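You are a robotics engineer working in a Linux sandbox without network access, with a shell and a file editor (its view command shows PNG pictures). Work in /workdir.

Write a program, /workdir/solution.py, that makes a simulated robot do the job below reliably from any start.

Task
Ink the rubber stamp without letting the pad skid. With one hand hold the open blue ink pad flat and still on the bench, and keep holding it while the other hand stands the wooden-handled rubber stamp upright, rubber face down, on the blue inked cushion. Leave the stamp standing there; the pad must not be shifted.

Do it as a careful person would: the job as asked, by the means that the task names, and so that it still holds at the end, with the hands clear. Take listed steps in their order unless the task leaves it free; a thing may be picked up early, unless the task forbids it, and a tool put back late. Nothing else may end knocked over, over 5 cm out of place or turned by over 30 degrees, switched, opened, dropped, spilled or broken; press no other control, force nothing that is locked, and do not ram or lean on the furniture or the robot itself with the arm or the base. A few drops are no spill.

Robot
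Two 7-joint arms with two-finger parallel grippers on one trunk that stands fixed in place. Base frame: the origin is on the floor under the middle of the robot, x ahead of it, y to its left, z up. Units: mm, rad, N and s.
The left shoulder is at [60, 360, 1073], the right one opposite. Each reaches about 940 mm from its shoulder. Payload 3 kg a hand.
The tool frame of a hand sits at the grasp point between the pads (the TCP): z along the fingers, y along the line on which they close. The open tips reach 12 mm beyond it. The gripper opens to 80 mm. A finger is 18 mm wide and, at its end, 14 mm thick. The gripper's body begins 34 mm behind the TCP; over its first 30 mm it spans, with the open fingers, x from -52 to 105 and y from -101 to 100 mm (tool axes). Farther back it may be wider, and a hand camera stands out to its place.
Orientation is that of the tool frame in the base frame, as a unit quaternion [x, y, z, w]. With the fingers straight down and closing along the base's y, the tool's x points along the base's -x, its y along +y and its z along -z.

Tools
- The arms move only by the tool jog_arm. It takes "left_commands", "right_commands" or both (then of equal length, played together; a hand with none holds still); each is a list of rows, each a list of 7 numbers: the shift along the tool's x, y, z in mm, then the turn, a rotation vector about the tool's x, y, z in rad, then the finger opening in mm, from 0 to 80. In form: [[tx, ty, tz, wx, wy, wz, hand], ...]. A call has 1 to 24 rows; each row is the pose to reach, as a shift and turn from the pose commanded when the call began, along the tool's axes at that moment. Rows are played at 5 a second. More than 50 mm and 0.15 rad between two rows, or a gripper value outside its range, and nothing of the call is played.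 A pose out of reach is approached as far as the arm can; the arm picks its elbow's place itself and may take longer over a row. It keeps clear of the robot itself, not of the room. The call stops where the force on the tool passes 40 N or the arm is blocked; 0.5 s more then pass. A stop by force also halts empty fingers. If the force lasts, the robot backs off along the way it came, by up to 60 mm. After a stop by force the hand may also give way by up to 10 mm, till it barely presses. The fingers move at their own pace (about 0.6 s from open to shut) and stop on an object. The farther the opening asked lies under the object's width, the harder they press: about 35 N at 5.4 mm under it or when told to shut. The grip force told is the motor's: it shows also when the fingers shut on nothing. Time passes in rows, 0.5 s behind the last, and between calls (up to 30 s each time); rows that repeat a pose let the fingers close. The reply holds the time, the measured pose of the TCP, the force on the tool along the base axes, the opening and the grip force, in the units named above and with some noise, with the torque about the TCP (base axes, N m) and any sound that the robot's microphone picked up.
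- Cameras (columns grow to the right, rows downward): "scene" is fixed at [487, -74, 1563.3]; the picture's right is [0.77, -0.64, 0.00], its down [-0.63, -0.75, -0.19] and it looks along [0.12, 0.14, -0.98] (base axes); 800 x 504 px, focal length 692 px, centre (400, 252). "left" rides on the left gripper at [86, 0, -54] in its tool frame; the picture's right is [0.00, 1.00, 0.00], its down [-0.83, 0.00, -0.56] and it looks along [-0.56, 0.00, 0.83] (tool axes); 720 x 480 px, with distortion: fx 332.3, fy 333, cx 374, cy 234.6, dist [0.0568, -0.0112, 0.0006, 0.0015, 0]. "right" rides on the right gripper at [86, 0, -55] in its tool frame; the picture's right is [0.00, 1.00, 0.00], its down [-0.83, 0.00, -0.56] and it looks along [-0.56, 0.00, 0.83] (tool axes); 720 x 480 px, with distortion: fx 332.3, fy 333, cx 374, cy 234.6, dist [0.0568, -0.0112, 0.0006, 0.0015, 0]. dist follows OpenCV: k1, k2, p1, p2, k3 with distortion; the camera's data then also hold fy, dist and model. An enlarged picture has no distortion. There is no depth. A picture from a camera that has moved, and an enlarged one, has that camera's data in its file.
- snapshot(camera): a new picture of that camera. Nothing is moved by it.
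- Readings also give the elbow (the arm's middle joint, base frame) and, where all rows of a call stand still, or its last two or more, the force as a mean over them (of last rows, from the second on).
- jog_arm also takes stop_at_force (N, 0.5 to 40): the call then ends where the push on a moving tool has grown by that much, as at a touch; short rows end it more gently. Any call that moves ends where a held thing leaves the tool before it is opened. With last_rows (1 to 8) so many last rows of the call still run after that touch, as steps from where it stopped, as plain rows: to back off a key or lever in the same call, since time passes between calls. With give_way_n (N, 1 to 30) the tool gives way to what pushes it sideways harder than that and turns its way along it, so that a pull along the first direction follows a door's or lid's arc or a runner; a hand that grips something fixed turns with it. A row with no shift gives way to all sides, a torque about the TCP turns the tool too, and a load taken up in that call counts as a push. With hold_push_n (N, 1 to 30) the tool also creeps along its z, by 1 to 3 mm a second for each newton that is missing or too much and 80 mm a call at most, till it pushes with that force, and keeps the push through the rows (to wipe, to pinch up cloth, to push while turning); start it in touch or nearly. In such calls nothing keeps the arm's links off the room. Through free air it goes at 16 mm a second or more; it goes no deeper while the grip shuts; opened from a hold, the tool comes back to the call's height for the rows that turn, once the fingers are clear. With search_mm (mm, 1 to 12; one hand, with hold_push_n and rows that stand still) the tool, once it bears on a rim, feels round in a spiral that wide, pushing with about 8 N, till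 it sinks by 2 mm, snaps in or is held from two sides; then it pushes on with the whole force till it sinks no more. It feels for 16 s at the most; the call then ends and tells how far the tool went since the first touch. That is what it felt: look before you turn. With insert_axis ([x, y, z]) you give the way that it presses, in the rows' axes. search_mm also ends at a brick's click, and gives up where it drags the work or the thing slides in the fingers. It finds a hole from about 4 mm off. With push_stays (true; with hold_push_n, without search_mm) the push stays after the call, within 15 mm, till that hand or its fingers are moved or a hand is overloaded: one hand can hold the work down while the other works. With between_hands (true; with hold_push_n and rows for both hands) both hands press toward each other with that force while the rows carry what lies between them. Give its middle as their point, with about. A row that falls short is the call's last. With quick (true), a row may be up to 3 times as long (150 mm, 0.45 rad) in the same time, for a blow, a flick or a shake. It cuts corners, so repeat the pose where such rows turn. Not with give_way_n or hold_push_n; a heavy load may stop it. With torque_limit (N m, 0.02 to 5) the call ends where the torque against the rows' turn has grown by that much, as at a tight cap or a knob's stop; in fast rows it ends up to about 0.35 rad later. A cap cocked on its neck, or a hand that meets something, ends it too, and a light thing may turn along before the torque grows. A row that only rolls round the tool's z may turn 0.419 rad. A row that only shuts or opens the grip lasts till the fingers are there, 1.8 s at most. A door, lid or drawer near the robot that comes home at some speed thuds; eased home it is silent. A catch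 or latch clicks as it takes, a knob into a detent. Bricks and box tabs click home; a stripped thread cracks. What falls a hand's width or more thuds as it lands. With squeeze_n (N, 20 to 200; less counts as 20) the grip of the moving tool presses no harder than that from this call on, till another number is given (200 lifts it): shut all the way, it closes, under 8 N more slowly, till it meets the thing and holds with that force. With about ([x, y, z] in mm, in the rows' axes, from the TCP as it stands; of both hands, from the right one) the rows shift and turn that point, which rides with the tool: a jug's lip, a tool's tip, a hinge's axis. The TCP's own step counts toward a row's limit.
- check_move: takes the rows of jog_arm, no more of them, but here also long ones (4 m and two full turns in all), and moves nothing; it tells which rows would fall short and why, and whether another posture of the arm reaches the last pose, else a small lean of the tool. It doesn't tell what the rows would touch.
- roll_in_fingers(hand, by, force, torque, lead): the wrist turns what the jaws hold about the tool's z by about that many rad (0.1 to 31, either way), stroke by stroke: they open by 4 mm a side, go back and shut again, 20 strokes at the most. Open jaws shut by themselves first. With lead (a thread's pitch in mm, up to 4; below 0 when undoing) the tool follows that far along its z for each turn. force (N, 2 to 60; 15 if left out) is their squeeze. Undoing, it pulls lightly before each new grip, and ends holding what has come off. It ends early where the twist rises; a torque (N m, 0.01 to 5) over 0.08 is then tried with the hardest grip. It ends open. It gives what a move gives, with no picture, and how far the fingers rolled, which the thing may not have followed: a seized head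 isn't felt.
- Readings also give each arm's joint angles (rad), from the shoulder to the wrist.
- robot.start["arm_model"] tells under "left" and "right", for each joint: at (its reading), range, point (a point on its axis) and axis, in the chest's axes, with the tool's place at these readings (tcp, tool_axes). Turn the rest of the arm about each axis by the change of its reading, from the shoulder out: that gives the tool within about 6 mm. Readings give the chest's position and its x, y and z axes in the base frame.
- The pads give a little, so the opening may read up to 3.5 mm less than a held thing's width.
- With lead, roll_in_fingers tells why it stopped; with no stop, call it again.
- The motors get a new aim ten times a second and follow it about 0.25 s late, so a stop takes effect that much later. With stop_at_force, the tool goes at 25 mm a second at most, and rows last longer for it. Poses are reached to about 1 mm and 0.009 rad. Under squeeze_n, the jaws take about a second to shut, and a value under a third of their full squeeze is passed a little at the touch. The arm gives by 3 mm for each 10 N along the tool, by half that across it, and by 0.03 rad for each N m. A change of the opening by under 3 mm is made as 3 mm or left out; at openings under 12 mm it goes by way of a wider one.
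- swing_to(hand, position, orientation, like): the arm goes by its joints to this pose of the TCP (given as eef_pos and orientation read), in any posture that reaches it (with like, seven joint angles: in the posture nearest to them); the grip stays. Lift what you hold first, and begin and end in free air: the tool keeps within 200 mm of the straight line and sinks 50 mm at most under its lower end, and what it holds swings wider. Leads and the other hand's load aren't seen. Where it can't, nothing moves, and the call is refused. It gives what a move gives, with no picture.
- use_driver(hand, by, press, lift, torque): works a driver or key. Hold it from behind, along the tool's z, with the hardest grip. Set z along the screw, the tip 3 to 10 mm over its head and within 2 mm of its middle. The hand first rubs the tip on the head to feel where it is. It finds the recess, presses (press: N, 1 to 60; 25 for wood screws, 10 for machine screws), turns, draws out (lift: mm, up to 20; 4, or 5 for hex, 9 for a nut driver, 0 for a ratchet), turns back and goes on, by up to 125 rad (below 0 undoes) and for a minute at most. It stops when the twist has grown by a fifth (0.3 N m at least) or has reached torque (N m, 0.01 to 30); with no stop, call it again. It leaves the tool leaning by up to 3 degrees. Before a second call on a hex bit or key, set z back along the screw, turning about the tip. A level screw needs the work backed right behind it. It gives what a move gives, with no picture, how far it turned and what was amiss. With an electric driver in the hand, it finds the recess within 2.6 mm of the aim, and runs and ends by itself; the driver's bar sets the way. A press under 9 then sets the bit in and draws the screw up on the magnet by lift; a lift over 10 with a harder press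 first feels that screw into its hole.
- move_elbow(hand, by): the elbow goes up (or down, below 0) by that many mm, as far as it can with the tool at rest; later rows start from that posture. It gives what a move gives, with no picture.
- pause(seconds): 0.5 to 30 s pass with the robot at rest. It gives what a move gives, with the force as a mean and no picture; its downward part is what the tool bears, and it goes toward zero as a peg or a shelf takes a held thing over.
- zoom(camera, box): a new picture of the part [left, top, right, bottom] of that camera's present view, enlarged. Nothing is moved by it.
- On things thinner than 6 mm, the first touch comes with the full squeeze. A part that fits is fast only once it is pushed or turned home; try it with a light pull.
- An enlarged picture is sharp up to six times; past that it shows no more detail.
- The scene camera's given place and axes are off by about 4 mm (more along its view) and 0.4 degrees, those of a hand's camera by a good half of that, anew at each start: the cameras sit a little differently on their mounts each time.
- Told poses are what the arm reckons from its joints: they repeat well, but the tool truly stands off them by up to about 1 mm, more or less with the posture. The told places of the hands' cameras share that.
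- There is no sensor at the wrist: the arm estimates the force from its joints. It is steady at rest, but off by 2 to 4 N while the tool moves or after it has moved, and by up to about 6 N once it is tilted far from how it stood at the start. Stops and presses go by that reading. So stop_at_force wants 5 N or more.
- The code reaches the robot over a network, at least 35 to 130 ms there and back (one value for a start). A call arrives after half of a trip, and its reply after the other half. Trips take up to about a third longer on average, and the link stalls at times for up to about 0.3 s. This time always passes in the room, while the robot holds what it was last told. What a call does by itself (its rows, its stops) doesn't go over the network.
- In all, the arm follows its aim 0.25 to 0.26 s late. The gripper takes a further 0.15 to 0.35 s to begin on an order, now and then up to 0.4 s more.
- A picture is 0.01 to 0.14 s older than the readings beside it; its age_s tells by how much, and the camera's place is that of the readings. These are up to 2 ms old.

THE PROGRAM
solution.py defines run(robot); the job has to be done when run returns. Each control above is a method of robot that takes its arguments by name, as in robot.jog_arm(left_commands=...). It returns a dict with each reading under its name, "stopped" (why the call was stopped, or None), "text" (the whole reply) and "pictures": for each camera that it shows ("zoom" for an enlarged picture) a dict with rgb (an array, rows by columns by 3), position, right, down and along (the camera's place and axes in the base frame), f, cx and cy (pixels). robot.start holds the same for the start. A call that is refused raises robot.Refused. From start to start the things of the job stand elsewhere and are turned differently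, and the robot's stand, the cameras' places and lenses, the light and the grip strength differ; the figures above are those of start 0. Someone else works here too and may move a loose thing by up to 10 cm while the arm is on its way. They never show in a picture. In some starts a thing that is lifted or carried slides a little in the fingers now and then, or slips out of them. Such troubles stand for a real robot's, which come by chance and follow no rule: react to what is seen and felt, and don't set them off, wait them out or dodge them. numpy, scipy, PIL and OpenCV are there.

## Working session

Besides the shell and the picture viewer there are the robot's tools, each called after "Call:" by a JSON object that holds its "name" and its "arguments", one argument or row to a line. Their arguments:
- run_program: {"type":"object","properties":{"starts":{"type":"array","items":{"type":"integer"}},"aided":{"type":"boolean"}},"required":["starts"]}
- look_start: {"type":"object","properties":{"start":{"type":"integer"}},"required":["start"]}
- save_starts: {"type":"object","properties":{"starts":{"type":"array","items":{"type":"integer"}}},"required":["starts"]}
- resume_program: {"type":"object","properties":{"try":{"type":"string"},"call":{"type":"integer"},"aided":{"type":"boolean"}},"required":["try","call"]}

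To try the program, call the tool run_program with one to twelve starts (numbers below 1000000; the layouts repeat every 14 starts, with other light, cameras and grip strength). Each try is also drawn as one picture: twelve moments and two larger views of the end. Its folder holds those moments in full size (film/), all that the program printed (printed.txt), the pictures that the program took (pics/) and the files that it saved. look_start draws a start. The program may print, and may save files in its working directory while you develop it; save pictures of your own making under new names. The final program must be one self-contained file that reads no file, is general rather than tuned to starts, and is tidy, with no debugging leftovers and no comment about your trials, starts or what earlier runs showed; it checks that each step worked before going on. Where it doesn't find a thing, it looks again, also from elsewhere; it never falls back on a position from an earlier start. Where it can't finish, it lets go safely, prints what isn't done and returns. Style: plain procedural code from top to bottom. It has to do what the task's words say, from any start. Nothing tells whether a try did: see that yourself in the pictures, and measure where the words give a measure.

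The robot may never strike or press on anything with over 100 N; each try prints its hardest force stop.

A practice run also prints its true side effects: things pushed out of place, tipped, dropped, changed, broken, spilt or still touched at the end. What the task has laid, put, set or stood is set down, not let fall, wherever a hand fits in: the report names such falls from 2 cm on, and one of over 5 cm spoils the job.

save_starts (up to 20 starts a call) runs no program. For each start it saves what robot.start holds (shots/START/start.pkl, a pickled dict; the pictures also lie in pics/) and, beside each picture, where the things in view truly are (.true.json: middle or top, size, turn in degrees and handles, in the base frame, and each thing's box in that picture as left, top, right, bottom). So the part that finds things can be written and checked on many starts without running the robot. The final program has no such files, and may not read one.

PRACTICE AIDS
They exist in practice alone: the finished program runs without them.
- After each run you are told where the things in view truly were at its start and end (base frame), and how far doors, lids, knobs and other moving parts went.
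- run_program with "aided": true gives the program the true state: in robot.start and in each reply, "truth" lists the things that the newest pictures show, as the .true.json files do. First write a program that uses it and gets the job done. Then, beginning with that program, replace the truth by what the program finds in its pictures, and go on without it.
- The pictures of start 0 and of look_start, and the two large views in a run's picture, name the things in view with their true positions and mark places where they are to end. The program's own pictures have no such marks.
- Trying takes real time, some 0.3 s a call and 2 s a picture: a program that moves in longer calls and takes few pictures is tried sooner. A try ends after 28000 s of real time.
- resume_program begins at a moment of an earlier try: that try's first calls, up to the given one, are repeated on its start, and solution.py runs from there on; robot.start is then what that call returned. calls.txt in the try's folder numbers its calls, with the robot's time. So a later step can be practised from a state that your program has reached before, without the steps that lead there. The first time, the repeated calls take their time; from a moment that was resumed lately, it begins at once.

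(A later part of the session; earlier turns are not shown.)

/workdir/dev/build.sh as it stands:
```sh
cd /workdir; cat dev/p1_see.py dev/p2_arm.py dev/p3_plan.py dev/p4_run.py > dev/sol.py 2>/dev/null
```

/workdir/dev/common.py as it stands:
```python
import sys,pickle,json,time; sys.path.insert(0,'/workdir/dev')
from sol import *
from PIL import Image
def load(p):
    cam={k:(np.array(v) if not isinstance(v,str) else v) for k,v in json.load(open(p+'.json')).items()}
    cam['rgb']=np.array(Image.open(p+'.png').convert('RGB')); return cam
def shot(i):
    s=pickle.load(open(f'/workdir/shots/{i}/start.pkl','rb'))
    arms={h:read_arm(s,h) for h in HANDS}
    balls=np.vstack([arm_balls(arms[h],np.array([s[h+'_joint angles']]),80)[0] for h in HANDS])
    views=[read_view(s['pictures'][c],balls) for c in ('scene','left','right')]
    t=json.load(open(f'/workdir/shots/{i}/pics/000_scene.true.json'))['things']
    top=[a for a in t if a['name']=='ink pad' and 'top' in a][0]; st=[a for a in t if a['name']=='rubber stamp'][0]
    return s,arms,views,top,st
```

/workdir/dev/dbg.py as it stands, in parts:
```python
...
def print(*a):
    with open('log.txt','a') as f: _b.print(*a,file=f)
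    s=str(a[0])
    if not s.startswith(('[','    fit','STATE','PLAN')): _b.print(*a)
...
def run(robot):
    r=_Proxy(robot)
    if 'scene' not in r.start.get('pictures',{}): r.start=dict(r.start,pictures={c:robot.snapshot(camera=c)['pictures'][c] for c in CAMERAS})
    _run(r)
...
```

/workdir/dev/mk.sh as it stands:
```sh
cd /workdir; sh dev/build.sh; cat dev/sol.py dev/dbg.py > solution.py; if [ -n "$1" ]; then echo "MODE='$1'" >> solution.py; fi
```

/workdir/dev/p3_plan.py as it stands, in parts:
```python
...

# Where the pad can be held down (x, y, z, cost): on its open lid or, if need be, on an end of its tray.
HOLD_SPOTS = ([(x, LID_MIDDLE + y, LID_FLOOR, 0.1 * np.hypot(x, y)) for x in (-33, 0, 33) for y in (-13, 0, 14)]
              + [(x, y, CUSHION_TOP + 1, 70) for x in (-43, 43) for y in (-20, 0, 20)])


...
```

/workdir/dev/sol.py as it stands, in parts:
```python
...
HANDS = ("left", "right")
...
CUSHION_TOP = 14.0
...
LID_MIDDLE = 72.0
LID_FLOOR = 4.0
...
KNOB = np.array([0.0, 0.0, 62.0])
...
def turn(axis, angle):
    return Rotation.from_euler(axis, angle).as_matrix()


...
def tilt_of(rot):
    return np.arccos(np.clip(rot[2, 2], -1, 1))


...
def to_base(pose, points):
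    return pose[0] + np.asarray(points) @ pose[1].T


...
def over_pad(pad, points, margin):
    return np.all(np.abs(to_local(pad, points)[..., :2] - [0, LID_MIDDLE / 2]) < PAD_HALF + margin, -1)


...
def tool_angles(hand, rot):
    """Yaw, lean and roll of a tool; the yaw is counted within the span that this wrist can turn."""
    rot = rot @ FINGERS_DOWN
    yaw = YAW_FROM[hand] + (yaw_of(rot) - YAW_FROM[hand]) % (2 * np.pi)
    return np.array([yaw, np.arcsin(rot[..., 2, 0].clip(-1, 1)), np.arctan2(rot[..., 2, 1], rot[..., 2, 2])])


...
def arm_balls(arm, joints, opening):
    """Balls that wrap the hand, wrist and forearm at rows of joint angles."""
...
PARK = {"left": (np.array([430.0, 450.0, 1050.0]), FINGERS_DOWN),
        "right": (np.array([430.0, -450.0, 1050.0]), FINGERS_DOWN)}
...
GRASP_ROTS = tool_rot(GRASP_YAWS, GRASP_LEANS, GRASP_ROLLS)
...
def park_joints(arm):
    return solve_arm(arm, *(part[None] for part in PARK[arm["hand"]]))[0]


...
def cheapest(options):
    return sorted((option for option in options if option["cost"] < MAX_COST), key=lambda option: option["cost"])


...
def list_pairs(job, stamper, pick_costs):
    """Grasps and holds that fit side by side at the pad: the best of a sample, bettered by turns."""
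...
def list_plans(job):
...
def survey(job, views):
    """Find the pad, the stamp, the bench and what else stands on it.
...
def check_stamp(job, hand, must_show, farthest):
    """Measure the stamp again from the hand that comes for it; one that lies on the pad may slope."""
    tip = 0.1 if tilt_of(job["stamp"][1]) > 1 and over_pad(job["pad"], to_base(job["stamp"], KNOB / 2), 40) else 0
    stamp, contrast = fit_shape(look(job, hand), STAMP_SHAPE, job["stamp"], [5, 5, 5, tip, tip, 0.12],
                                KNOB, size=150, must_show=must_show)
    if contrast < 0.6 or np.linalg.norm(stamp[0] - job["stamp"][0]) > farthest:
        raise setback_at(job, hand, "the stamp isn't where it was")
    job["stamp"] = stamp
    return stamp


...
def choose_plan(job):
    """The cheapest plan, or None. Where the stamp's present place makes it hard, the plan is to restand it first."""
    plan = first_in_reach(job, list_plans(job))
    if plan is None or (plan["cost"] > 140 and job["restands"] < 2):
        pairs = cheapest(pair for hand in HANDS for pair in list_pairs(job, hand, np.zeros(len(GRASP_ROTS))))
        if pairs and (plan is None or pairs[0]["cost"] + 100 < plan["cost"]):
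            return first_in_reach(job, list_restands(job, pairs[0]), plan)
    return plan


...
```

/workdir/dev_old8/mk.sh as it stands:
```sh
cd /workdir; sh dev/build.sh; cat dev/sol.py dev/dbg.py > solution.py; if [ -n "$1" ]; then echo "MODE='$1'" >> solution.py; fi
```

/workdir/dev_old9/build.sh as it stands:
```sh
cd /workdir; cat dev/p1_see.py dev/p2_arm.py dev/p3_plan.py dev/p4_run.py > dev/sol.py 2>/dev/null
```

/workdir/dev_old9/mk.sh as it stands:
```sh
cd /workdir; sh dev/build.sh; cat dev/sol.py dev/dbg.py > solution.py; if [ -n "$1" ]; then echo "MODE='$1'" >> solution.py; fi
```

View /workdir/pics/a.png

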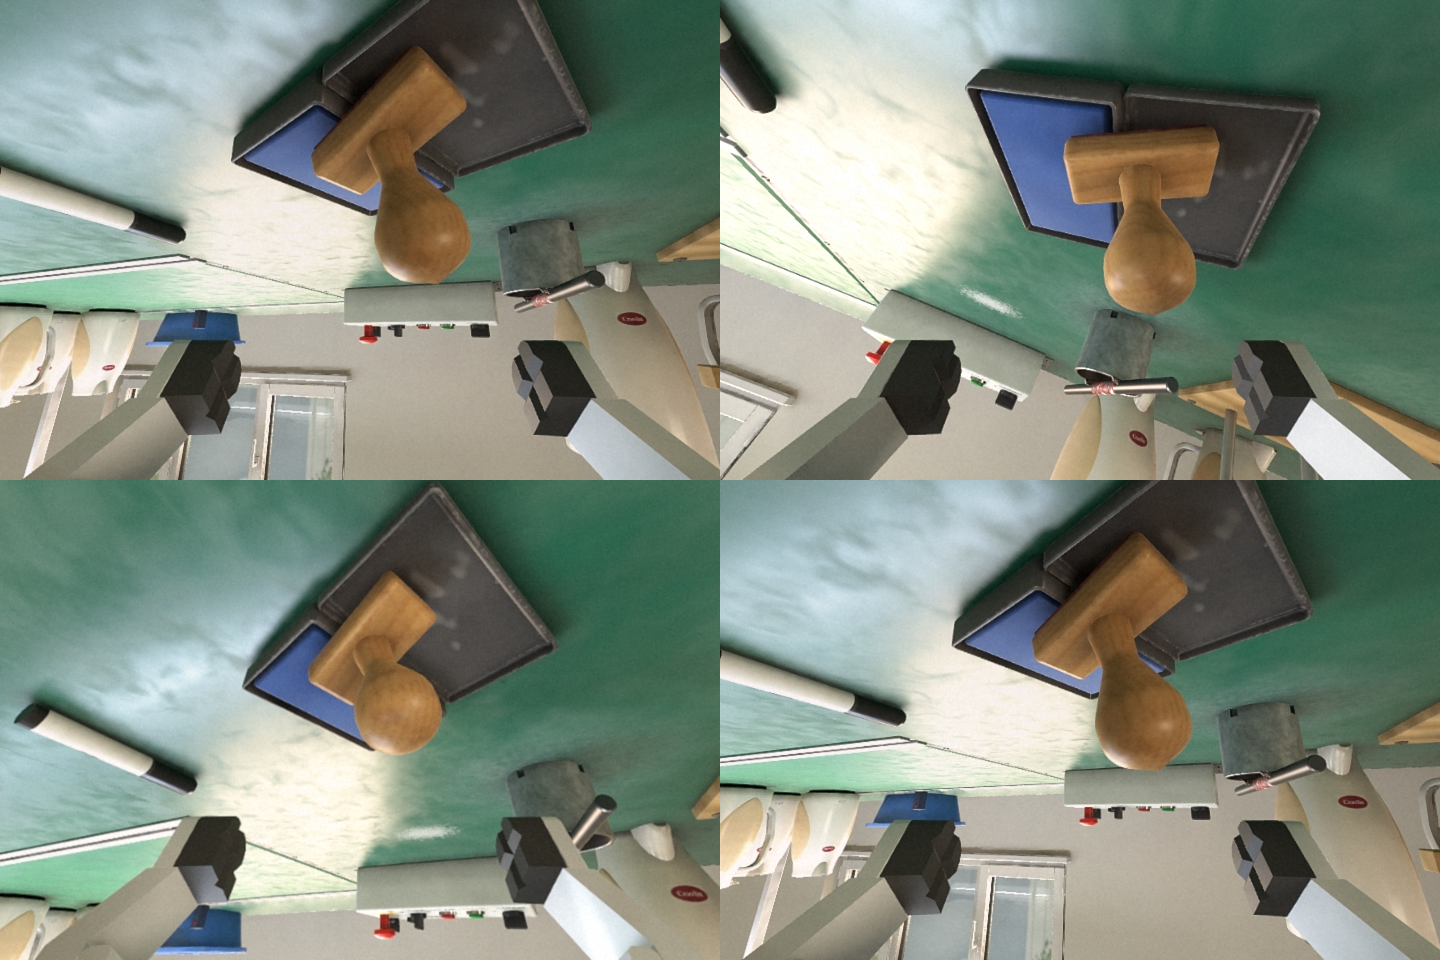

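```bash
cd /workdir && cp -r dev dev_old10 && python - <<'E'
p='dev/p4_run.py'; s=open(p).read()
a='''    """Measure the stamp again from the hand that comes for it; one that lies on the pad may slope."""
    tip = 0.1 if tilt_of(job["stamp"][1]) > 1 and over_pad(job["pad"], to_base(job["stamp"], KNOB / 2), 40) else 0
'''
b='''    """Measure the stamp again from the hand that comes for it; one that has fallen on the pad may slope."""
    tip = 0.1 if over_pad(job["pad"], to_base(job["stamp"], KNOB / 2), 15 + 25 * np.sin(tilt_of(job["stamp"][1]))) else 0
'''
b='''    """Measure the stamp again from the hand that comes for it; one that has fallen on the pad may slope."""
    overhang = 40 if tilt_of(job["stamp"][1]) > 1 else 15
    tip = 0.1 if over_pad(job["pad"], to_base(job["stamp"], KNOB / 2), overhang) else 0
'''
assert a in s; s=s.replace(a,b)
a='''    if plan is None or (plan["cost"] > 140 and job["restands"] < 2):
'''
b='''    may_help = job["carrier"] or tilt_of(job["stamp"][1]) > 1 or job["restands"] < 4
    if (plan is None and may_help) or (plan and plan["cost"] > 140 and job["restands"] < 2):
'''
assert a in s; s=s.replace(a,b)
open(p,'w').write(s)
E
sh dev/build.sh; cd dev; cat > t33.py <<'E'
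import sys, os
os.environ['OMP_NUM_THREADS']=os.environ['OPENBLAS_NUM_THREADS']='1'
from common import *
import sol
A=lambda h,R:np.degrees(tool_angles(h,R)).round()
if sys.argv[1]=='ext':
    sol.HOLD_SPOTS=sol.HOLD_SPOTS+[(x,LID_MIDDLE+y,LID_FLOOR+3,60) for x,y in ((-47,29),(47,29),(-47,-15),(47,-15))]
for i in (12,8,5,2):
    s,arms,views,top,st=shot(i)
    job=dict(now=s,arms=arms,bench=None,pad=None,carrier=None,placed=None,restands=0,free=False,taken=False,blocked={h:[] for h in HANDS},parked={h:arm_balls(arms[h],park_joints(arms[h]),80) for h in HANDS})
    survey(job,views)
    R=job['pad'][1]; job['bench']=720.; job['stamp']=(np.array([*st['centre'][:2],720.]),job['stamp'][1])
    for h in HANDS: job['now'][h+'_eef_pos']=PARK[h][0]; job['now'][h+'_orientation']=[0,1,0,0]
    for d in (70,95):
        for a in (-75,-45,-15,15,45):
            job['pad']=(np.array([*top['top'][:2],720.])+d*turn('z',np.radians(a))[:,0],R)
            P=list_plans(job)
            if P:
                p=P[0]; print(i,d,a,job['pad'][0][:2].round(),p['stamper'],round(p['cost']),'spot',p['hold'][0].round(),A(p['holder'],R@p['hold'][1]),flush=True)
            else:
                pairs=cheapest(pair for hand in HANDS for pair in list_pairs(job,hand,np.zeros(len(GRASP_ROTS))))
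                print(i,d,a,job['pad'][0][:2].round(),'none; free pair',round(pairs[0]['cost']) if pairs else None,flush=True)
E
(python t33.py base > /tmp/base.txt 2>&1 &) ; timeout 570 python t33.py ext > /tmp/ext.txt 2>&1; paste -d'|' <(cut -c1-40 /tmp/base.txt) /tmp/ext.txt
```

```text
12 70 -75 [ 846. -146.] right 143 spot [|12 70 -75 [ 846. -146.] right 143 spot [36. 89. 18.] [-48.  24.   0.]
12 70 -45 [ 877. -127.] right 177 spot [|12 70 -45 [ 877. -127.] right 176 spot [ 50. 106.  21.] [-33.  28.   0.]
12 70 -15 [896. -96.] right 250 spot [37|12 70 -15 [896. -96.] right 213 spot [ 50. 106.  21.] [-33.  28.   0.]
12 70 15 [896. -60.] right 289 spot [35.|12 70 15 [896. -60.] right 275 spot [ 50. 106.  21.] [-33.  28.   0.]
12 70 45 [877. -29.] right 244 spot [36.|12 70 45 [877. -29.] right 222 spot [ 50. 106.  21.] [-33.  28.   0.]
12 95 -75 [ 853. -170.] right 200 spot [|12 95 -75 [ 853. -170.] right 200 spot [36. 91. 18.] [-33.  28.   0.]
12 95 -45 [ 895. -145.] right 306 spot [|12 95 -45 [ 895. -145.] right 247 spot [ 50. 106.  21.] [-33.  28.   0.]
12 95 -15 [ 920. -103.] none; free pair |12 95 -15 [ 920. -103.] right 347 spot [ 52. 108.  22.] [-198.  -45.   12.]
12 95 15 [920. -53.] none; free pair Non|12 95 15 [920. -53.] none; free pair None
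12 95 45 [895. -11.] none; free pair 247|12 95 45 [895. -11.] right 394 spot [ 49. 107.  23.] [-48.  28.  12.]
8 70 -75 [ 868. -116.] right 150 spot [-|8 70 -75 [ 868. -116.] right 150 spot [-36.  91.  18.] [-39.  28.   0.]
8 70 -45 [899. -97.] right 250 spot [-38|8 70 -45 [899. -97.] right 250 spot [-38.  91.  18.] [-204.  -40.    0.]
8 70 -15 [918. -66.] none; free pair 206|8 70 -15 [918. -66.] none; free pair 206
8 70 15 [918. -30.] none; free pair None|8 70 15 [918. -30.] none; free pair None
8 70 45 [899.   1.] none; free pair None|8 70 45 [899.   1.] none; free pair None
8 95 -75 [ 875. -140.] right 181 spot [-|8 95 -75 [ 875. -140.] right 181 spot [-38.  91.  18.] [-204.  -40.    0.]
8 95 -45 [ 917. -115.] none; free pair N|8 95 -45 [ 917. -115.] right 338 spot [-52. 107.  22.] [-189.  -40.   12.]
8 95 -15 [942. -73.] none; free pair Non|8 95 -15 [942. -73.] none; free pair None
8 95 15 [942. -23.] none; free pair None|8 95 15 [942. -23.] none; free pair None
8 95 45 [917.  19.] none; free pair None|8 95 45 [917.  19.] none; free pair None
5 70 -75 [ 821. -125.] left 218 spot [-3|5 70 -75 [ 821. -125.] left 218 spot [-38.  89.  20.] [53. 24. 12.]
5 70 -45 [ 852. -106.] none; free pair 7|5 70 -45 [ 852. -106.] none; free pair 79
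5 70 -15 [871. -75.] none; free pair 133|5 70 -15 [871. -75.] none; free pair 138
5 70 15 [871. -39.] left 229 spot [-38. |5 70 15 [871. -39.] left 229 spot [-38.  88.  20.] [68. 24. 12.]
5 70 45 [852.  -8.] left 131 spot [-41. |5 70 45 [852.  -8.] left 131 spot [-41.  88.  19.] [-67. -40.  12.]
5 95 -75 [ 828. -149.] none; free pair 6|5 95 -75 [ 828. -149.] none; free pair 60
5 95 -45 [ 870. -124.] none; free pair 1|5 95 -45 [ 870. -124.] none; free pair 129
5 95 -15 [895. -82.] none; free pair 255|5 95 -15 [895. -82.] none; free pair 197
5 95 15 [895. -32.] none; free pair 357|5 95 15 [895. -32.] none; free pair 262
5 95 45 [870.  10.] left 159 spot [-38. |5 95 45 [870.  10.] left 159 spot [-38.  89.  20.] [53. 24. 12.]
2 70 -75 [ 772. -118.] left 103 spot [38|2 70 -75 [ 772. -118.] left 103 spot [38. 58. 20.] [106.  24. -12.]
2 70 -45 [803. -99.] right 157 spot [-48|2 70 -45 [803. -99.] right 157 spot [-48. -23.  29.] [-59.  28.   0.]
2 70 -15 [822. -68.] right 165 spot [-48|2 70 -15 [822. -68.] right 165 spot [-48. -23.  29.] [-59.  28.   0.]
2 70 15 [822. -32.] right 172 spot [-48.|2 70 15 [822. -32.] right 172 spot [-48. -21.  29.] [-74.  28.  -0.]
2 70 45 [803.  -1.] left 160 spot [ 48. |2 70 45 [803.  -1.] left 160 spot [ 48. -23.  29.] [61. 28.  0.]
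2 95 -75 [ 779. -142.] left 131 spot [41|2 95 -75 [ 779. -142.] left 131 spot [41. 84. 19.] [-89. -40.  12.]
2 95 -45 [ 821. -117.] right 185 spot [-|2 95 -45 [ 821. -117.] right 185 spot [-48. -24.  31.] [-74.  28.  12.]
2 95 -15 [846. -75.] right 221 spot [-47|2 95 -15 [846. -75.] right 221 spot [-47. -25.  31.] [-59.  28.  12.]
2 95 15 [846. -25.] right 194 spot [-48.|2 95 15 [846. -25.] right 194 spot [-48. -23.  29.] [-59.  28.   0.]
2 95 45 [821.  17.] left 165 spot [ 48. |2 95 45 [821.  17.] left 165 spot [ 48. -21.  29.] [76. 28.  0.]
```

```bash
cd /workdir && python - <<'E'
p='dev/p3_plan.py'; s=open(p).read()
a='''# Where the pad can be held down (x, y, z, cost): on its open lid or, if need be, on an end of its tray.
HOLD_SPOTS = ([(x, LID_MIDDLE + y, LID_FLOOR, 0.1 * np.hypot(x, y)) for x in (-33, 0, 33) for y in (-13, 0, 14)]
              + [(x, y, CUSHION_TOP + 1, 70) for x in (-43, 43) for y in (-20, 0, 20)])
'''
b='''# Where the pad can be held down (x, y, z, cost): in its open lid or, if need be, on the tray's or the lid's rim.
HOLD_SPOTS = ([(x, LID_MIDDLE + y, LID_FLOOR, 0.1 * np.hypot(x, y)) for x in (-33, 0, 33) for y in (-13, 0, 14)]
              + [(x, y, CUSHION_TOP + 1, 70) for x in (-43, 43) for y in (-20, 0, 20)]
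              + [(x, LID_MIDDLE + 29, LID_FLOOR + 3, 80) for x in (-47, 47)])
'''
assert a in s; open(p,'w').write(s.replace(a,b))
E
sh dev/mk.sh
```

```text
(no output)
```

Call:
{"name": "resume_program", "arguments": {
  "try": "054_start194",
  "call": 120,
  "aided": true
}}

```text
start 194: the program ran to its end; ended at 555 s after 80 calls; force stops 0; side effects: none; picture: runs/058_start194/film.png
truly, at the start (base frame, mm): ink pad middle [792.0, -76.0, 728.0], turned 87.0 degrees; rubber stamp middle [619.0, 197.0, 759.0], turned 4.0 degrees; ink pad top [828.0, -78.0, 734.0], turned 87.0 degrees; jug base middle [628.0, -522.0, 960.0], turned 78.0 degrees; based vacuum jug middle [633.0, -498.0, 841.0], turned 78.0 degrees; marker pen middle [750.0, -260.0, 729.0], turned 0.0 degrees; jug lid middle [629.0, -519.0, 729.0], turned to 0.0 degrees (shut 0.0, open 70.0); baseless vacuum jug middle [942.0, 592.0, 841.0], turned 30.0 degrees
truly, at the end (base frame, mm): ink pad middle [877.0, -118.0, 728.0], turned 79.0 degrees; rubber stamp middle [910.0, -133.0, 773.0], turned -103.0 degrees; ink pad top [912.0, -125.0, 734.0], turned 79.0 degrees; jug base middle [628.0, -522.0, 960.0], turned 78.0 degrees; based vacuum jug middle [633.0, -498.0, 841.0], turned 78.0 degrees; jug lid middle [629.0, -519.0, 729.0], turned to 0.0 degrees (shut 0.0, open 70.0); socket wrench middle [638.0, -688.0, 756.0], turned -136.0 degrees
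truly, parts that move: jug lid turns from 0 (shut) to 70 (open) degrees: 0 at the start, 0 to 0 on the way, 0 at the end; emergency stop knob slides from 0 (shut) to 8 (open) mm: 0 at the start, 0 to 0 on the way, 0 at the end; speed dial turns from -110 (shut) to 110 (open) degrees: 0 at the start, 0 to 0 on the way, 0 at the end; stop button slides from 0 (shut) to 4 (open) mm: -0 at the start, -0 to -0 on the way, -0 at the end; start button slides from 0 (shut) to 4 (open) mm: -0 at the start, -0 to -0 on the way, -0 at the end; zero button slides from 0 (shut) to 4 (open) mm: -0 at the start, -0 to -0 on the way, -0 at the end; lamp switch turns from 0 (shut) to 90 (open) degrees: 90 at the start, 90 to 90 on the way, 90 at the end; jug lid turns from 0 (shut) to 70 (open) degrees: 0 at the start, 0 to 0 on the way, 0 at the end
Done: the stamp stands on the cushion.
```

Call:
{"name": "resume_program", "arguments": {
  "try": "054_start190",
  "call": 42,
  "aided": true
}}

```text
start 190: the program crashed; ended at 133 s after 0 calls; force stops 0; side effects: none; picture: runs/059_start190/film.png
truly, at the start (base frame, mm): ink pad middle [837.0, -14.0, 728.0], turned 21.0 degrees; rubber stamp middle [748.0, 164.0, 759.0], turned 130.0 degrees; ink pad top [850.0, -48.0, 734.0], turned 21.0 degrees; marker pen middle [850.0, -260.0, 729.0], turned 0.0 degrees; based vacuum jug middle [733.0, -498.0, 841.0], turned 78.0 degrees
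truly, at the end (base frame, mm): ink pad middle [838.0, -15.0, 728.0], turned 21.0 degrees; rubber stamp middle [804.0, -6.0, 770.0], turned 112.0 degrees; ink pad top [851.0, -48.0, 734.0], turned 21.0 degrees; jug base middle [728.0, -522.0, 960.0], turned 78.0 degrees; based vacuum jug middle [733.0, -498.0, 841.0], turned 78.0 degrees; jug lid middle [729.0, -519.0, 729.0], turned to 0.0 degrees (shut 0.0, open 70.0)
truly, parts that move: jug lid turns from 0 (shut) to 70 (open) degrees: 0 at the start, 0 to 0 on the way, 0 at the end
Traceback (most recent call last):
  File "solution.py", line 1174, in run
    _run(r)
    ~~~~^^^
  File "solution.py", line 1086, in run
    found = survey(job, [as_view(job, robot.start["pictures"][camera]) for camera in CAMERAS])
                                      ~~~~~~~~~~~~~~~~~~~~~~~^^^^^^^^
KeyError: 'left'
```

```bash
cd /workdir && cp dev/final_v2.py solution.py; ls runs | tail -3; grep -v '^\[[0-9]*\] [0-9]' runs/058_start194/log.txt | cut -c1-260 | head -70; echo ======; grep -v '^\[[0-9]*\] [0-9]' runs/059_start190/log.txt | cut -c1-260 | head -50
```

```text
057_start194
058_start194
059_start190
    fit01  blue [ 907.3 -129.   713.2] yaw 79 tilt 0.0 c 0.95 moved [-0.2  0.6  2. ] sight 0.96 err [-4.7 -4.  -6.8] yaw -0.2
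    fit02  blue [ 902.9 -117.3  721.1] yaw 79 tilt 0.0 c 0.92 moved [ 0.1  0.1 -0.1] sight 0.42 err [-9.1  7.7  1.1] yaw 0.4
[1] check: every row is in reach
[2] check: every row is in reach
STATE pad [ 907. -129.  717.] 79 stamp [696. -29. 717.] tilt 0 carrier None
PLAN restand left cost 36 pick [-7.  0.  0.] set [-30.   0.   0.] at [750.  60. 717.]
    fit03 left wood [697.3 -25.8 718.1] yaw -155 tilt 0.0 c 0.96 moved [1. 3. 1.] err [ 2.3  2.2 -1.9] yaw -3 true tilt 0
    fit04 left wood [697.9 -22.3 714.5] yaw -153 tilt 0.0 c 0.97 moved [ 0.7  3.5 -3.6] err [ 2.9  5.7 -5.5] yaw -1 true tilt 0
    fit05 left wood [749.7  60.3 749.9] yaw 136 tilt 1.5 c 0.91 moved [0.2 0.4 0.1] err [ 4.4  0.3 -5.1] yaw -0 true tilt 1
    fit06 left wood [750.5  61.3 750.5] yaw 135 tilt 2.1 c 0.92 moved [0.2 0.5 0.5] err [ 3.2  1.9 -4.5] yaw -0 true tilt 1
    fit07 scene blue [ 907.1 -128.4  715.5] yaw 79 tilt 0.0 c 0.95 moved [-0.1  0.3  1. ] sight 0.96 err [-4.9 -3.4 -4.5] yaw 0.0
    fit08 left blue [ 910.7 -124.9  714.7] yaw 79 tilt 0.0 c 0.91 moved [-0.4  0.4  0.3] sight 0.42 err [-1.3  0.1 -5.3] yaw 0.4
[22] check: every row is in reach
[23] check: every row is in reach
STATE pad [ 907. -128.  714.] 79 stamp [741.  57. 714.] tilt 0 carrier None
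PLAN restand left cost 19 pick [0. 0. 0.] set [0. 0. 0.] at [690. -90. 714.]
    fit09 left wood [748.1  62.6 718.1] yaw 136 tilt 0.0 c 0.96 moved [6.6 5.7 3.6] err [ 2.1  2.6 -1.9] yaw 1 true tilt 0
    fit10 left wood [749.3  62.6 715.5] yaw 136 tilt 0.0 c 0.95 moved [ 1.2 -0.1 -2.5] err [ 3.3  2.6 -4.5] yaw 1 true tilt 0
    fit11 left wood [690.6 -88.4 748. ] yaw 136 tilt 3.2 c 0.93 moved [0.4 1.3 0.4] err [ 2.4  2.6 -4.1] yaw 2 true tilt 0
    fit12 left wood [689.2 -90.3 747.8] yaw 135 tilt 0.5 c 0.93 moved [-0.9  0.2  0.6] err [ 1.1  2.  -4.2] yaw 2 true tilt 3
    fit13 scene blue [ 907.1 -128.3  716. ] yaw 79 tilt 0.0 c 0.95 moved [-0.1  0.2  0.5] sight 0.96 err [-4.9 -3.3 -4. ] yaw 0.0
    fit14 left blue [ 909.2 -122.1  716.1] yaw 79 tilt 0.0 c 0.91 moved [-0.7  0.9  0.5] sight 0.42 err [-2.8  2.9 -3.9] yaw 0.2
[43] check: every row is in reach
STATE pad [ 907. -128.  716.] 79 stamp [690. -90. 716.] tilt 0 carrier None
PLAN right cost 286 pick [49. 30. 20.] set [ 4. 30. 20.] hold [-56.  28.  12.] [ 49. 107.  23.] goal [-10.   0.  14.] aside [  -0. -120.    0.] bench 715.5
    fit15 right wood [686.1 -96.2 718.6] yaw 133 tilt 0.0 c 0.96 moved [-4.1 -6.2  3.1] err [-0.9 -3.2 -1.4] yaw -1 true tilt 0
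    fit16 right wood [686.  -97.3 718. ] yaw 133 tilt 0.0 c 0.79 moved [-0.1 -1.1 -0.6] err [-1.  -4.3 -2. ] yaw -1 true tilt 0
    fit17 left blue [ 913.7 -125.4  719.5] yaw 79 tilt 0.0 c 0.95 moved [6.6 2.9 1.5] sight 0.54 err [ 1.7 -0.4 -0.5] yaw -0.4
    fit18 right blue [ 910.7 -124.7  716.8] yaw 79 tilt 0.0 c 0.94 moved [-3.   0.7 -1.2] sight 0.39 err [-1.3  0.3 -3.2] yaw -0.3
    fit19 right blue [ 910.6 -124.5  716.5] yaw 79 tilt 0.0 c 0.95 moved [-0.1  0.2 -1.5] sight 0.39 err [-1.4  0.5 -3.5] yaw -0.0
    fit20 right wood [ 904.6 -259.9  737.7] yaw 77 tilt 2.7 c 0.91 moved [ -1.2  -2.7 -12.5] err [-4.6 -2.2 -1.3] yaw 0 true tilt 4
    fit21 right blue [ 911.6 -125.7  716.8] yaw 78 tilt 0.0 c 0.94 moved [ 1.  -1.2 -1.2] sight 0.39 err [-1.4  0.3 -3.2] yaw -0.7
    fit22 right wood [ 909.7 -132.   749.7] yaw 76 tilt 1.6 c 0.92 moved [-0.2  3.7 -0.8] err [-4.3 -2.8 -2.3] yaw -1 true tilt 2
    fit23 right blue [ 908.7 -127.7  718.4] yaw 78 tilt 0.0 c 0.88 moved [-2.9 -2.   0.4] sight 0.51 err [-4.3 -1.7 -1.6] yaw -0.9
    fit24 scene blue [ 907.8 -128.   718. ] yaw 79 tilt 0.0 c 0.88 moved [-0.9 -0.3 -0. ] sight 0.68 err [-4.2 -3.  -2. ] yaw -0.2
    fit25 scene wood [ 905.7 -135.9  732. ] yaw 77 tilt 0.0 c 0.95 moved [-0.1  1.9  0. ] err [-4.3 -2.9 -2. ] yaw -0 true tilt 0
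Done: the stamp stands on the cushion.
======grep: runs/059_start190/log.txt: No such file or directory
```

```bash
cd /workdir && sed -i "s/if 'scene' not in r.start.get('pictures',{}):/if len(r.start.get('pictures') or {})<3:/" dev/dbg.py && sh dev/mk.sh; grep -n '^\[[0-9]*\] [0-9]' runs/058_start194/log.txt | tail -26 | cut -c1-260; python - <<'E'
from PIL import Image
W=Image.new('RGB',(1440,960))
for k,n in enumerate((19,21,23,25)): W.paste(Image.open(f'/workdir/runs/058_start194/fit{n}.jpg').resize((720,480)),(720*(k%2),480*(k//2)))
W.save('/workdir/pics/a.png')
E
```

```text
37:[32] 460.2 l n1 [689.4 -89.8 808.8] F[0.0 -0.7 -0.9] w29.9 g25.9 q[0.5 1.1 0.2 1.0 -0.2 1.0 0.7]    
39:[34] 461.4 l n1 [692.0 -91.4 808.0] F[0.7 -2.8 0.5] w29.9 g25.9 q[0.5 1.1 0.2 0.9 -0.2 1.1 0.7]    
41:[36] 464.6 l n14 [692.7 -91.0 777.9] F[1.0 -1.7 -0.8] w29.9 g26.1 q[0.5 1.2 0.2 0.9 -0.2 1.1 0.7] {'stop_at_force': 5} stopped in row 11 (left hand): the force on the tool changed by as much as   
42:[37] 466.2 l n3 [691.8 -91.2 777.9] F[0.1 -1.7 -0.9] w55.9 g0.1 q[0.5 1.2 0.2 0.9 -0.2 1.1 0.7]    
43:[38] 467.9 l n6 [692.4 -91.5 902.7] F[-1.7 -1.5 0.5] w55.9 g0.0 q[0.5 1.0 0.2 0.9 -0.1 1.2 0.7]    
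44:[39] 472.1 l n18 [433.1 451.2 1052.9] F[-0.9 -0.7 0.4] w79.8 g0.0 q[-0.1 -0.5 -0.2 2.6 -0.1 1.0 -0.2]    
50:[44] 506.5 r n18 [688.1 -117.9 831.0] F[-1.1 -0.6 -0.8] w80.0 g0.1 q[0.1 0.7 0.3 1.8 0.8 0.6 -1.4]    
52:[46] 509.6 r n6 [685.8 -97.9 778.0] F[-0.9 -0.5 -0.5] w80.0 g0.1 q[0.1 0.8 0.3 1.7 0.7 0.6 -1.5] {'stop_at_force': 9}   
54:[48] 510.6 r n1 [686.5 -99.0 778.1] F[-2.4 -1.4 -2.2] w80.0 g0.0 q[0.1 0.8 0.3 1.7 0.7 0.6 -1.5] {'stop_at_force': 9}   
55:[49] 512.4 r n3 [686.5 -98.9 778.1] F[-2.6 -1.7 -1.5] w29.7 g25.9 q[0.1 0.8 0.3 1.7 0.7 0.6 -1.5]    
56:[50] 513.7 r n4 [686.1 -98.6 811.0] F[-0.7 -1.9 -1.3] w29.7 g25.9 q[0.1 0.8 0.3 1.7 0.7 0.7 -1.4]    
57:[51] 517.2 r n14 [904.6 -259.4 810.2] F[-1.0 1.5 -1.2] w29.4 g26.4 q[0.1 1.2 -0.0 1.0 0.7 0.5 -0.6]    
58:[52] 521.8 l n19 [813.0 -58.4 865.1] F[1.5 -2.1 -0.1] w79.8 g0.1 q[0.4 1.1 0.2 1.1 -0.3 0.5 -0.3]    
60:[54] 523.6 l n3 [818.4 -56.2 785.9] F[-0.1 -1.4 -1.2] w79.8 g0.1 q[0.4 1.3 0.2 0.9 -0.3 0.4 -0.3]    
62:[57] 526.4 l n3 [818.6 -56.2 786.3] F[0.0 -1.4 -0.4] w0.0 g20.5 q[0.4 1.3 0.2 0.9 -0.3 0.4 -0.3]    
64:[60] 528.0 l n2 [816.2 -56.3 762.8] F[1.0 -1.2 -1.1] w0.0 g20.4 q[0.4 1.4 0.2 0.9 -0.3 0.4 -0.3]    
65:[61] 530.5 l n14 [816.1 -56.1 743.3] F[0.9 -2.6 1.6] w0.0 g20.4 q[0.4 1.4 0.2 0.8 -0.3 0.4 -0.3] {'stop_at_force': 5} stopped in row 10 (left hand): the force on the tool changed by as much as   
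66:[62] 532.7 l n8 [816.9 -56.3 743.3] F[1.8 -3.0 7.1] w0.0 g20.2 q[0.4 1.4 0.2 0.8 -0.3 0.4 -0.3] {'hold_push_n': 8, 'push_stays': True}   
69:[65] 535.8 r n9 [909.7 -133.9 823.1] F[-0.7 0.5 -1.7] w29.4 g26.0 q[0.3 1.3 -0.1 0.8 0.6 0.5 -0.3]   | other [816.9, -56.3, 743.2] F[1.3, -3.2, 7.6] press 8 
72:[68] 537.4 r n2 [906.3 -138.8 825.0] F[-0.9 0.0 -1.2] w29.4 g25.8 q[0.3 1.3 -0.1 0.9 0.6 0.5 -0.4]   | other [816.9, -56.3, 743.2] F[0.6, -2.2, 8.1] press 8 
73:[69] 540.3 r n14 [907.1 -139.7 805.9] F[-0.3 -0.3 -2.5] w29.4 g26.2 q[0.3 1.3 -0.1 0.8 0.6 0.5 -0.4] {'stop_at_force': 5} stopped in row 12 (right hand): the force on the tool changed by as much as | other [816.9, -56.3, 743.2] F[1.1, -2.6, 8.1] press 8 
74:[70] 541.9 r n3 [906.9 -139.5 805.3] F[-1.2 -0.2 -1.5] w56.4 g0.1 q[0.3 1.3 -0.1 0.8 0.6 0.5 -0.4]   | other [816.9, -56.3, 743.2] F[1.1, -2.7, 8.5] press 8 
75:[71] 544.8 r n12 [884.8 -273.5 896.6] F[-2.5 -1.0 -0.9] w56.4 g0.1 q[0.1 0.9 0.0 1.3 0.7 0.5 -0.6]   | other [816.9, -56.3, 743.2] F[0.4, -1.2, 8.4] press 8 
76:[72] 548.4 r n15 [429.3 -449.6 1050.2] F[-0.4 -0.9 -1.7] w80.0 g0.1 q[0.0 -0.5 -0.3 2.6 -0.2 1.0 -0.1]   | other [816.9, -56.2, 743.2] F[1.2, -2.0, 7.3] press 8 
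77:[73] 550.1 l n6 [816.5 -56.3 863.1] F[1.4 -2.3 -0.4] w0.0 g20.1 q[0.4 1.1 0.2 1.1 -0.3 0.5 -0.3]    
78:[74] 554.5 l n19 [429.4 449.4 1049.5] F[1.1 -3.1 0.2] w80.0 g0.2 q[-0.1 -0.5 -0.1 2.6 -0.1 1.0 -0.2]    
```

View /workdir/pics/a.png

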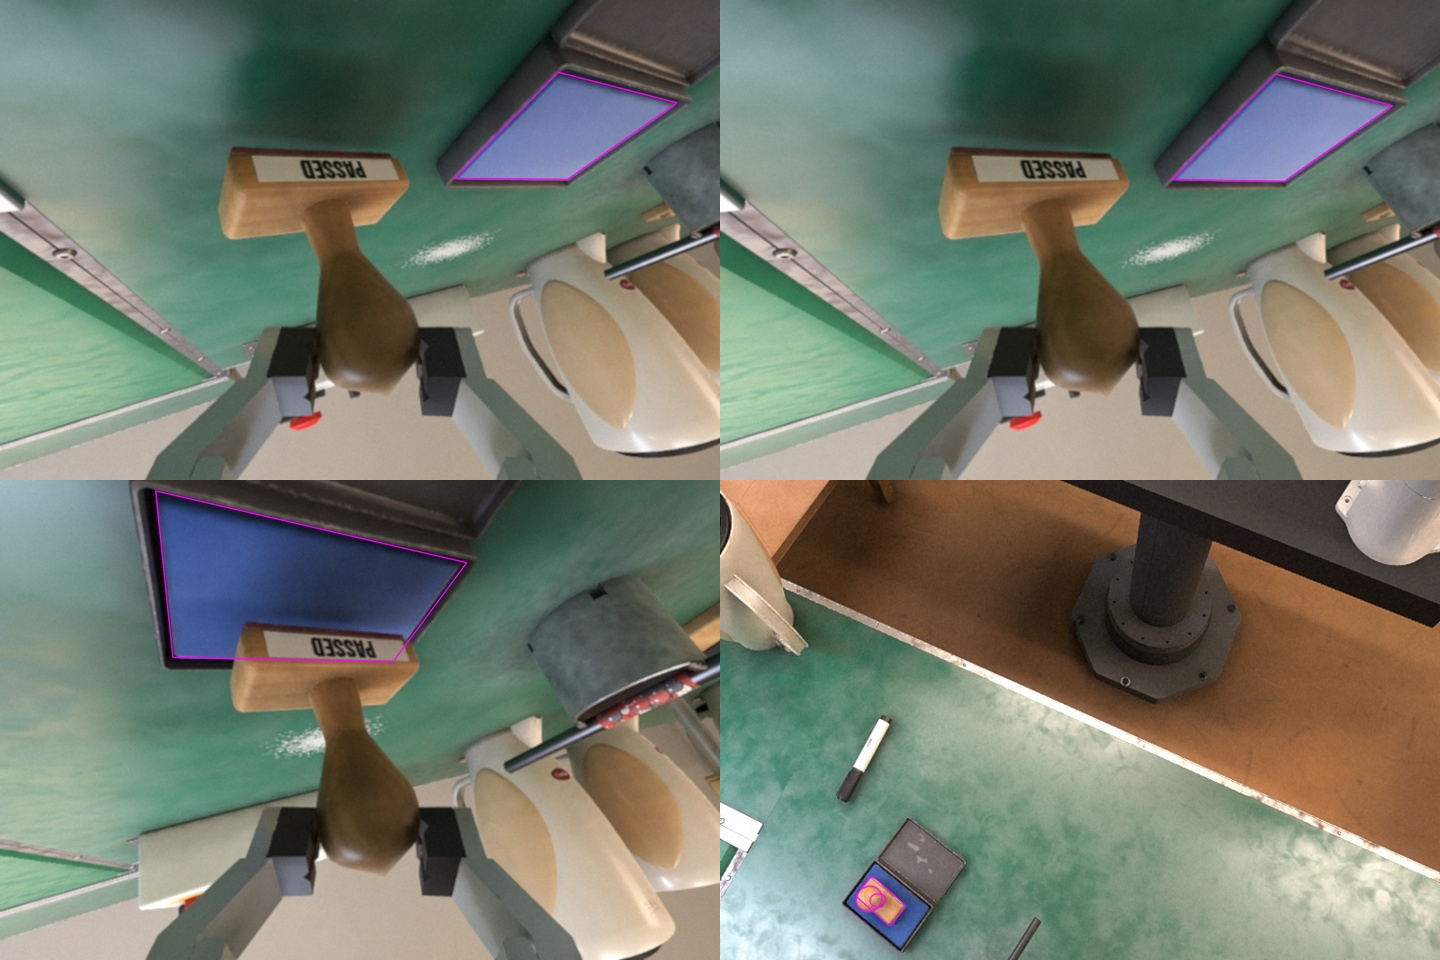

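Call:
{"name": "resume_program", "arguments": {
  "try": "054_start190",
  "call": 41,
  "aided": true
}}

```text
start 190: the program ran to its end; ended at 270 s after 53 calls; force stops 0; side effects: none; picture: runs/060_start190/film.png
truly, at the start (base frame, mm): ink pad middle [837.0, -14.0, 728.0], turned 21.0 degrees; rubber stamp middle [748.0, 164.0, 759.0], turned 130.0 degrees; ink pad top [850.0, -48.0, 734.0], turned 21.0 degrees; marker pen middle [850.0, -260.0, 729.0], turned 0.0 degrees; based vacuum jug middle [733.0, -498.0, 841.0], turned 78.0 degrees
truly, at the end (base frame, mm): ink pad middle [839.0, -15.0, 728.0], turned 21.0 degrees; rubber stamp middle [855.0, -50.0, 773.0], turned -164.0 degrees; ink pad top [852.0, -48.0, 734.0], turned 21.0 degrees; jug base middle [728.0, -522.0, 960.0], turned 78.0 degrees; based vacuum jug middle [733.0, -498.0, 841.0], turned 78.0 degrees; jug lid middle [729.0, -519.0, 729.0], turned to 0.0 degrees (shut 0.0, open 70.0)
truly, parts that move: jug lid turns from 0 (shut) to 70 (open) degrees: 0 at the start, 0 to 0 on the way, 0 at the end
Setback: the stamp isn't where it was
Done: the stamp stands on the cushion.
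```

```bash
cd /workdir && cp dev/final_v2.py solution.py; grep -v '^\[[0-9]*\] [0-9]' runs/060_start190/log.txt | cut -c1-260 | head -50
```

```text
    fit01  blue [853.2 -54.  718. ] yaw 21 tilt 0.0 c 0.86 moved [-0.3  0.   2.2] sight 0.88 err [ 2.2 -6.  -2. ] yaw 0.4
    fit02  blue [1167.  -302.4  519.4] yaw 117 tilt 0.0 c 0.60 moved [2.5 2.6 1.1] sight 0.34 err [ 316.  -254.4 -200.6] yaw -84.3
[1] check: every row is in reach
STATE pad [853. -54. 718.] 21 stamp [810. -19. 718.] tilt 0 carrier None
PLAN right cost 95 pick [ 23.  20. -20.] set [111.  20. -20.] hold [-39.  24.   0.] [-2. 90. 18.] goal [-10.   0.  14.] aside [ -85. -147.    0.] bench 718.0
    fit03 right wood [809.1  -4.6 719.6] yaw 119 tilt 7.0 c 0.50 moved [-0.9 14.4  1.6] err [  0.3   1.1 -11.7] yaw 7 true tilt 19
Setback: the stamp isn't where it was
    fit04 scene blue [852.5 -53.5 720.6] yaw 21 tilt 0.0 c 0.93 moved [-0.6  0.3  2.6] sight 0.88 err [ 1.5 -5.5  0.6] yaw -0.0
    fit05 left blue [873.3 -44.9 717.8] yaw 112 tilt 0.0 c 0.51 moved [-2.6 -5.  -0.2] sight 0.30 err [22.3  3.1 -2.2] yaw -88.5
    fit06 right blue [853.3 -44.  718.7] yaw 21 tilt 0.0 c 0.91 moved [-0.6 -1.   0.7] sight 0.28 err [ 2.3  4.  -1.3] yaw -0.2
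[9] check: every row is in reach
STATE pad [853. -53. 718.] 21 stamp [810. -19. 718.] tilt 0 carrier None
PLAN right cost 94 pick [-21.  38.   0.] set [66. 38.  0.] hold [-69.  24.   0.] [-33.  91.  18.] goal [ 0.  0. 14.] aside [-104.  -60.    0.] bench 718.0
    fit07 right wood [800.7 -14.5 734.7] yaw 114 tilt 16.8 c 0.84 moved [-9.4  4.8 16.7] err [-5.   2.7  2. ] yaw 2 true tilt 19
    fit08 right wood [800.5 -13.8 734. ] yaw 117 tilt 17.0 c 0.85 moved [-0.2  0.7 -0.7] err [-5.7  3.4  1.3] yaw 5 true tilt 19
    fit09 left blue [852.7 -53.4 716.1] yaw 21 tilt 0.0 c 0.97 moved [ 0.2  0.1 -1.9] sight 0.58 err [ 1.7 -5.4 -3.9] yaw 0.2
    fit10 left blue [854.3 -56.  718.2] yaw 21 tilt 0.0 c 0.59 moved [ 1.6 -2.6  0.2] sight 0.30 err [ 3.3 -8.  -1.8] yaw 0.0
    fit11 scene blue [852.9 -53.5 719. ] yaw 21 tilt 0.0 c 0.94 moved [ 0.2 -0.1  0.9] sight 0.97 err [ 1.9 -5.5 -1. ] yaw -0.2
    fit12 scene blue [852.9 -53.5 719.1] yaw 21 tilt 0.0 c 0.95 moved [ 0.2 -0.1  1.1] sight 0.97 err [ 1.9 -5.5 -0.9] yaw -0.2
    fit13 right wood [ 748.2 -112.3  752. ] yaw -165 tilt 3.2 c 0.86 moved [-0.9  1.1  0.1] err [-3.7 -7.3  1.9] yaw 0 true tilt 4
    fit14 scene blue [853.9 -53.7 719.1] yaw 21 tilt 0.0 c 0.94 moved [ 1.1 -0.3  1.1] sight 0.97 err [ 1.9 -4.7 -0.9] yaw 0.1
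    fit15 right wood [845.5 -49.1 749.5] yaw -167 tilt 9.1 c 0.79 moved [-6.7  4.2 -0.9] err [-3.9 -7.2  1. ] yaw -5 true tilt 9
    fit16 right blue [847.9 -54.7 721.5] yaw 21 tilt 0.0 c 0.95 moved [-4.8 -1.3  3.5] sight 0.47 err [-4.1 -6.7  1.5] yaw 0.3
    fit17 scene blue [854.  -53.5 718.4] yaw 21 tilt 0.0 c 0.85 moved [6.  1.2 0.4] sight 0.69 err [ 2.  -5.5 -1.6] yaw 0.2
    fit18 scene wood [857.2 -55.6 732.4] yaw -164 tilt 0.0 c 0.93 moved [ 3.2 -2.1  0. ] err [ 2.2 -5.6 -1.6] yaw 0 true tilt 0
Done: the stamp stands on the cushion.
```

```bash
cd /workdir && sh dev/build.sh && cp dev/sol.py dev/final_v3.py && cp dev/sol.py solution.py && diff dev/final_v2.py solution.py; awk 'length>120' solution.py | wc -l; python -m py_compile solution.py && (python -m pyflakes solution.py 2>&1 | head); grep -n "open(\|truth\|pickle\|imwrite" solution.py
```

```text
437c437
< # Where the pad can be held down (x, y, z, cost): on its open lid or, if need be, on an end of its tray.
---
> # Where the pad can be held down (x, y, z, cost): in its open lid or, if need be, on the tray's or the lid's rim.
439c439,440
<               + [(x, y, CUSHION_TOP + 1, 70) for x in (-43, 43) for y in (-20, 0, 20)])
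---
>               + [(x, y, CUSHION_TOP + 1, 70) for x in (-43, 43) for y in (-20, 0, 20)]
>               + [(x, LID_MIDDLE + 29, LID_FLOOR + 3, 80) for x in (-47, 47)])
879,880c880,882
<     """Measure the stamp again from the hand that comes for it; one that lies on the pad may slope."""
<     tip = 0.1 if tilt_of(job["stamp"][1]) > 1 and over_pad(job["pad"], to_base(job["stamp"], KNOB / 2), 40) else 0
---
>     """Measure the stamp again from the hand that comes for it; one that has fallen on the pad may slope."""
>     overhang = 40 if tilt_of(job["stamp"][1]) > 1 else 15
>     tip = 0.1 if over_pad(job["pad"], to_base(job["stamp"], KNOB / 2), overhang) else 0
929c931,932
<     if plan is None or (plan["cost"] > 140 and job["restands"] < 2):
---
>     may_help = job["carrier"] or tilt_of(job["stamp"][1]) > 1 or job["restands"] < 4
>     if (plan is None and may_help) or (plan and plan["cost"] > 140 and job["restands"] < 2):
0
python3.13: No module named pyflakes
```

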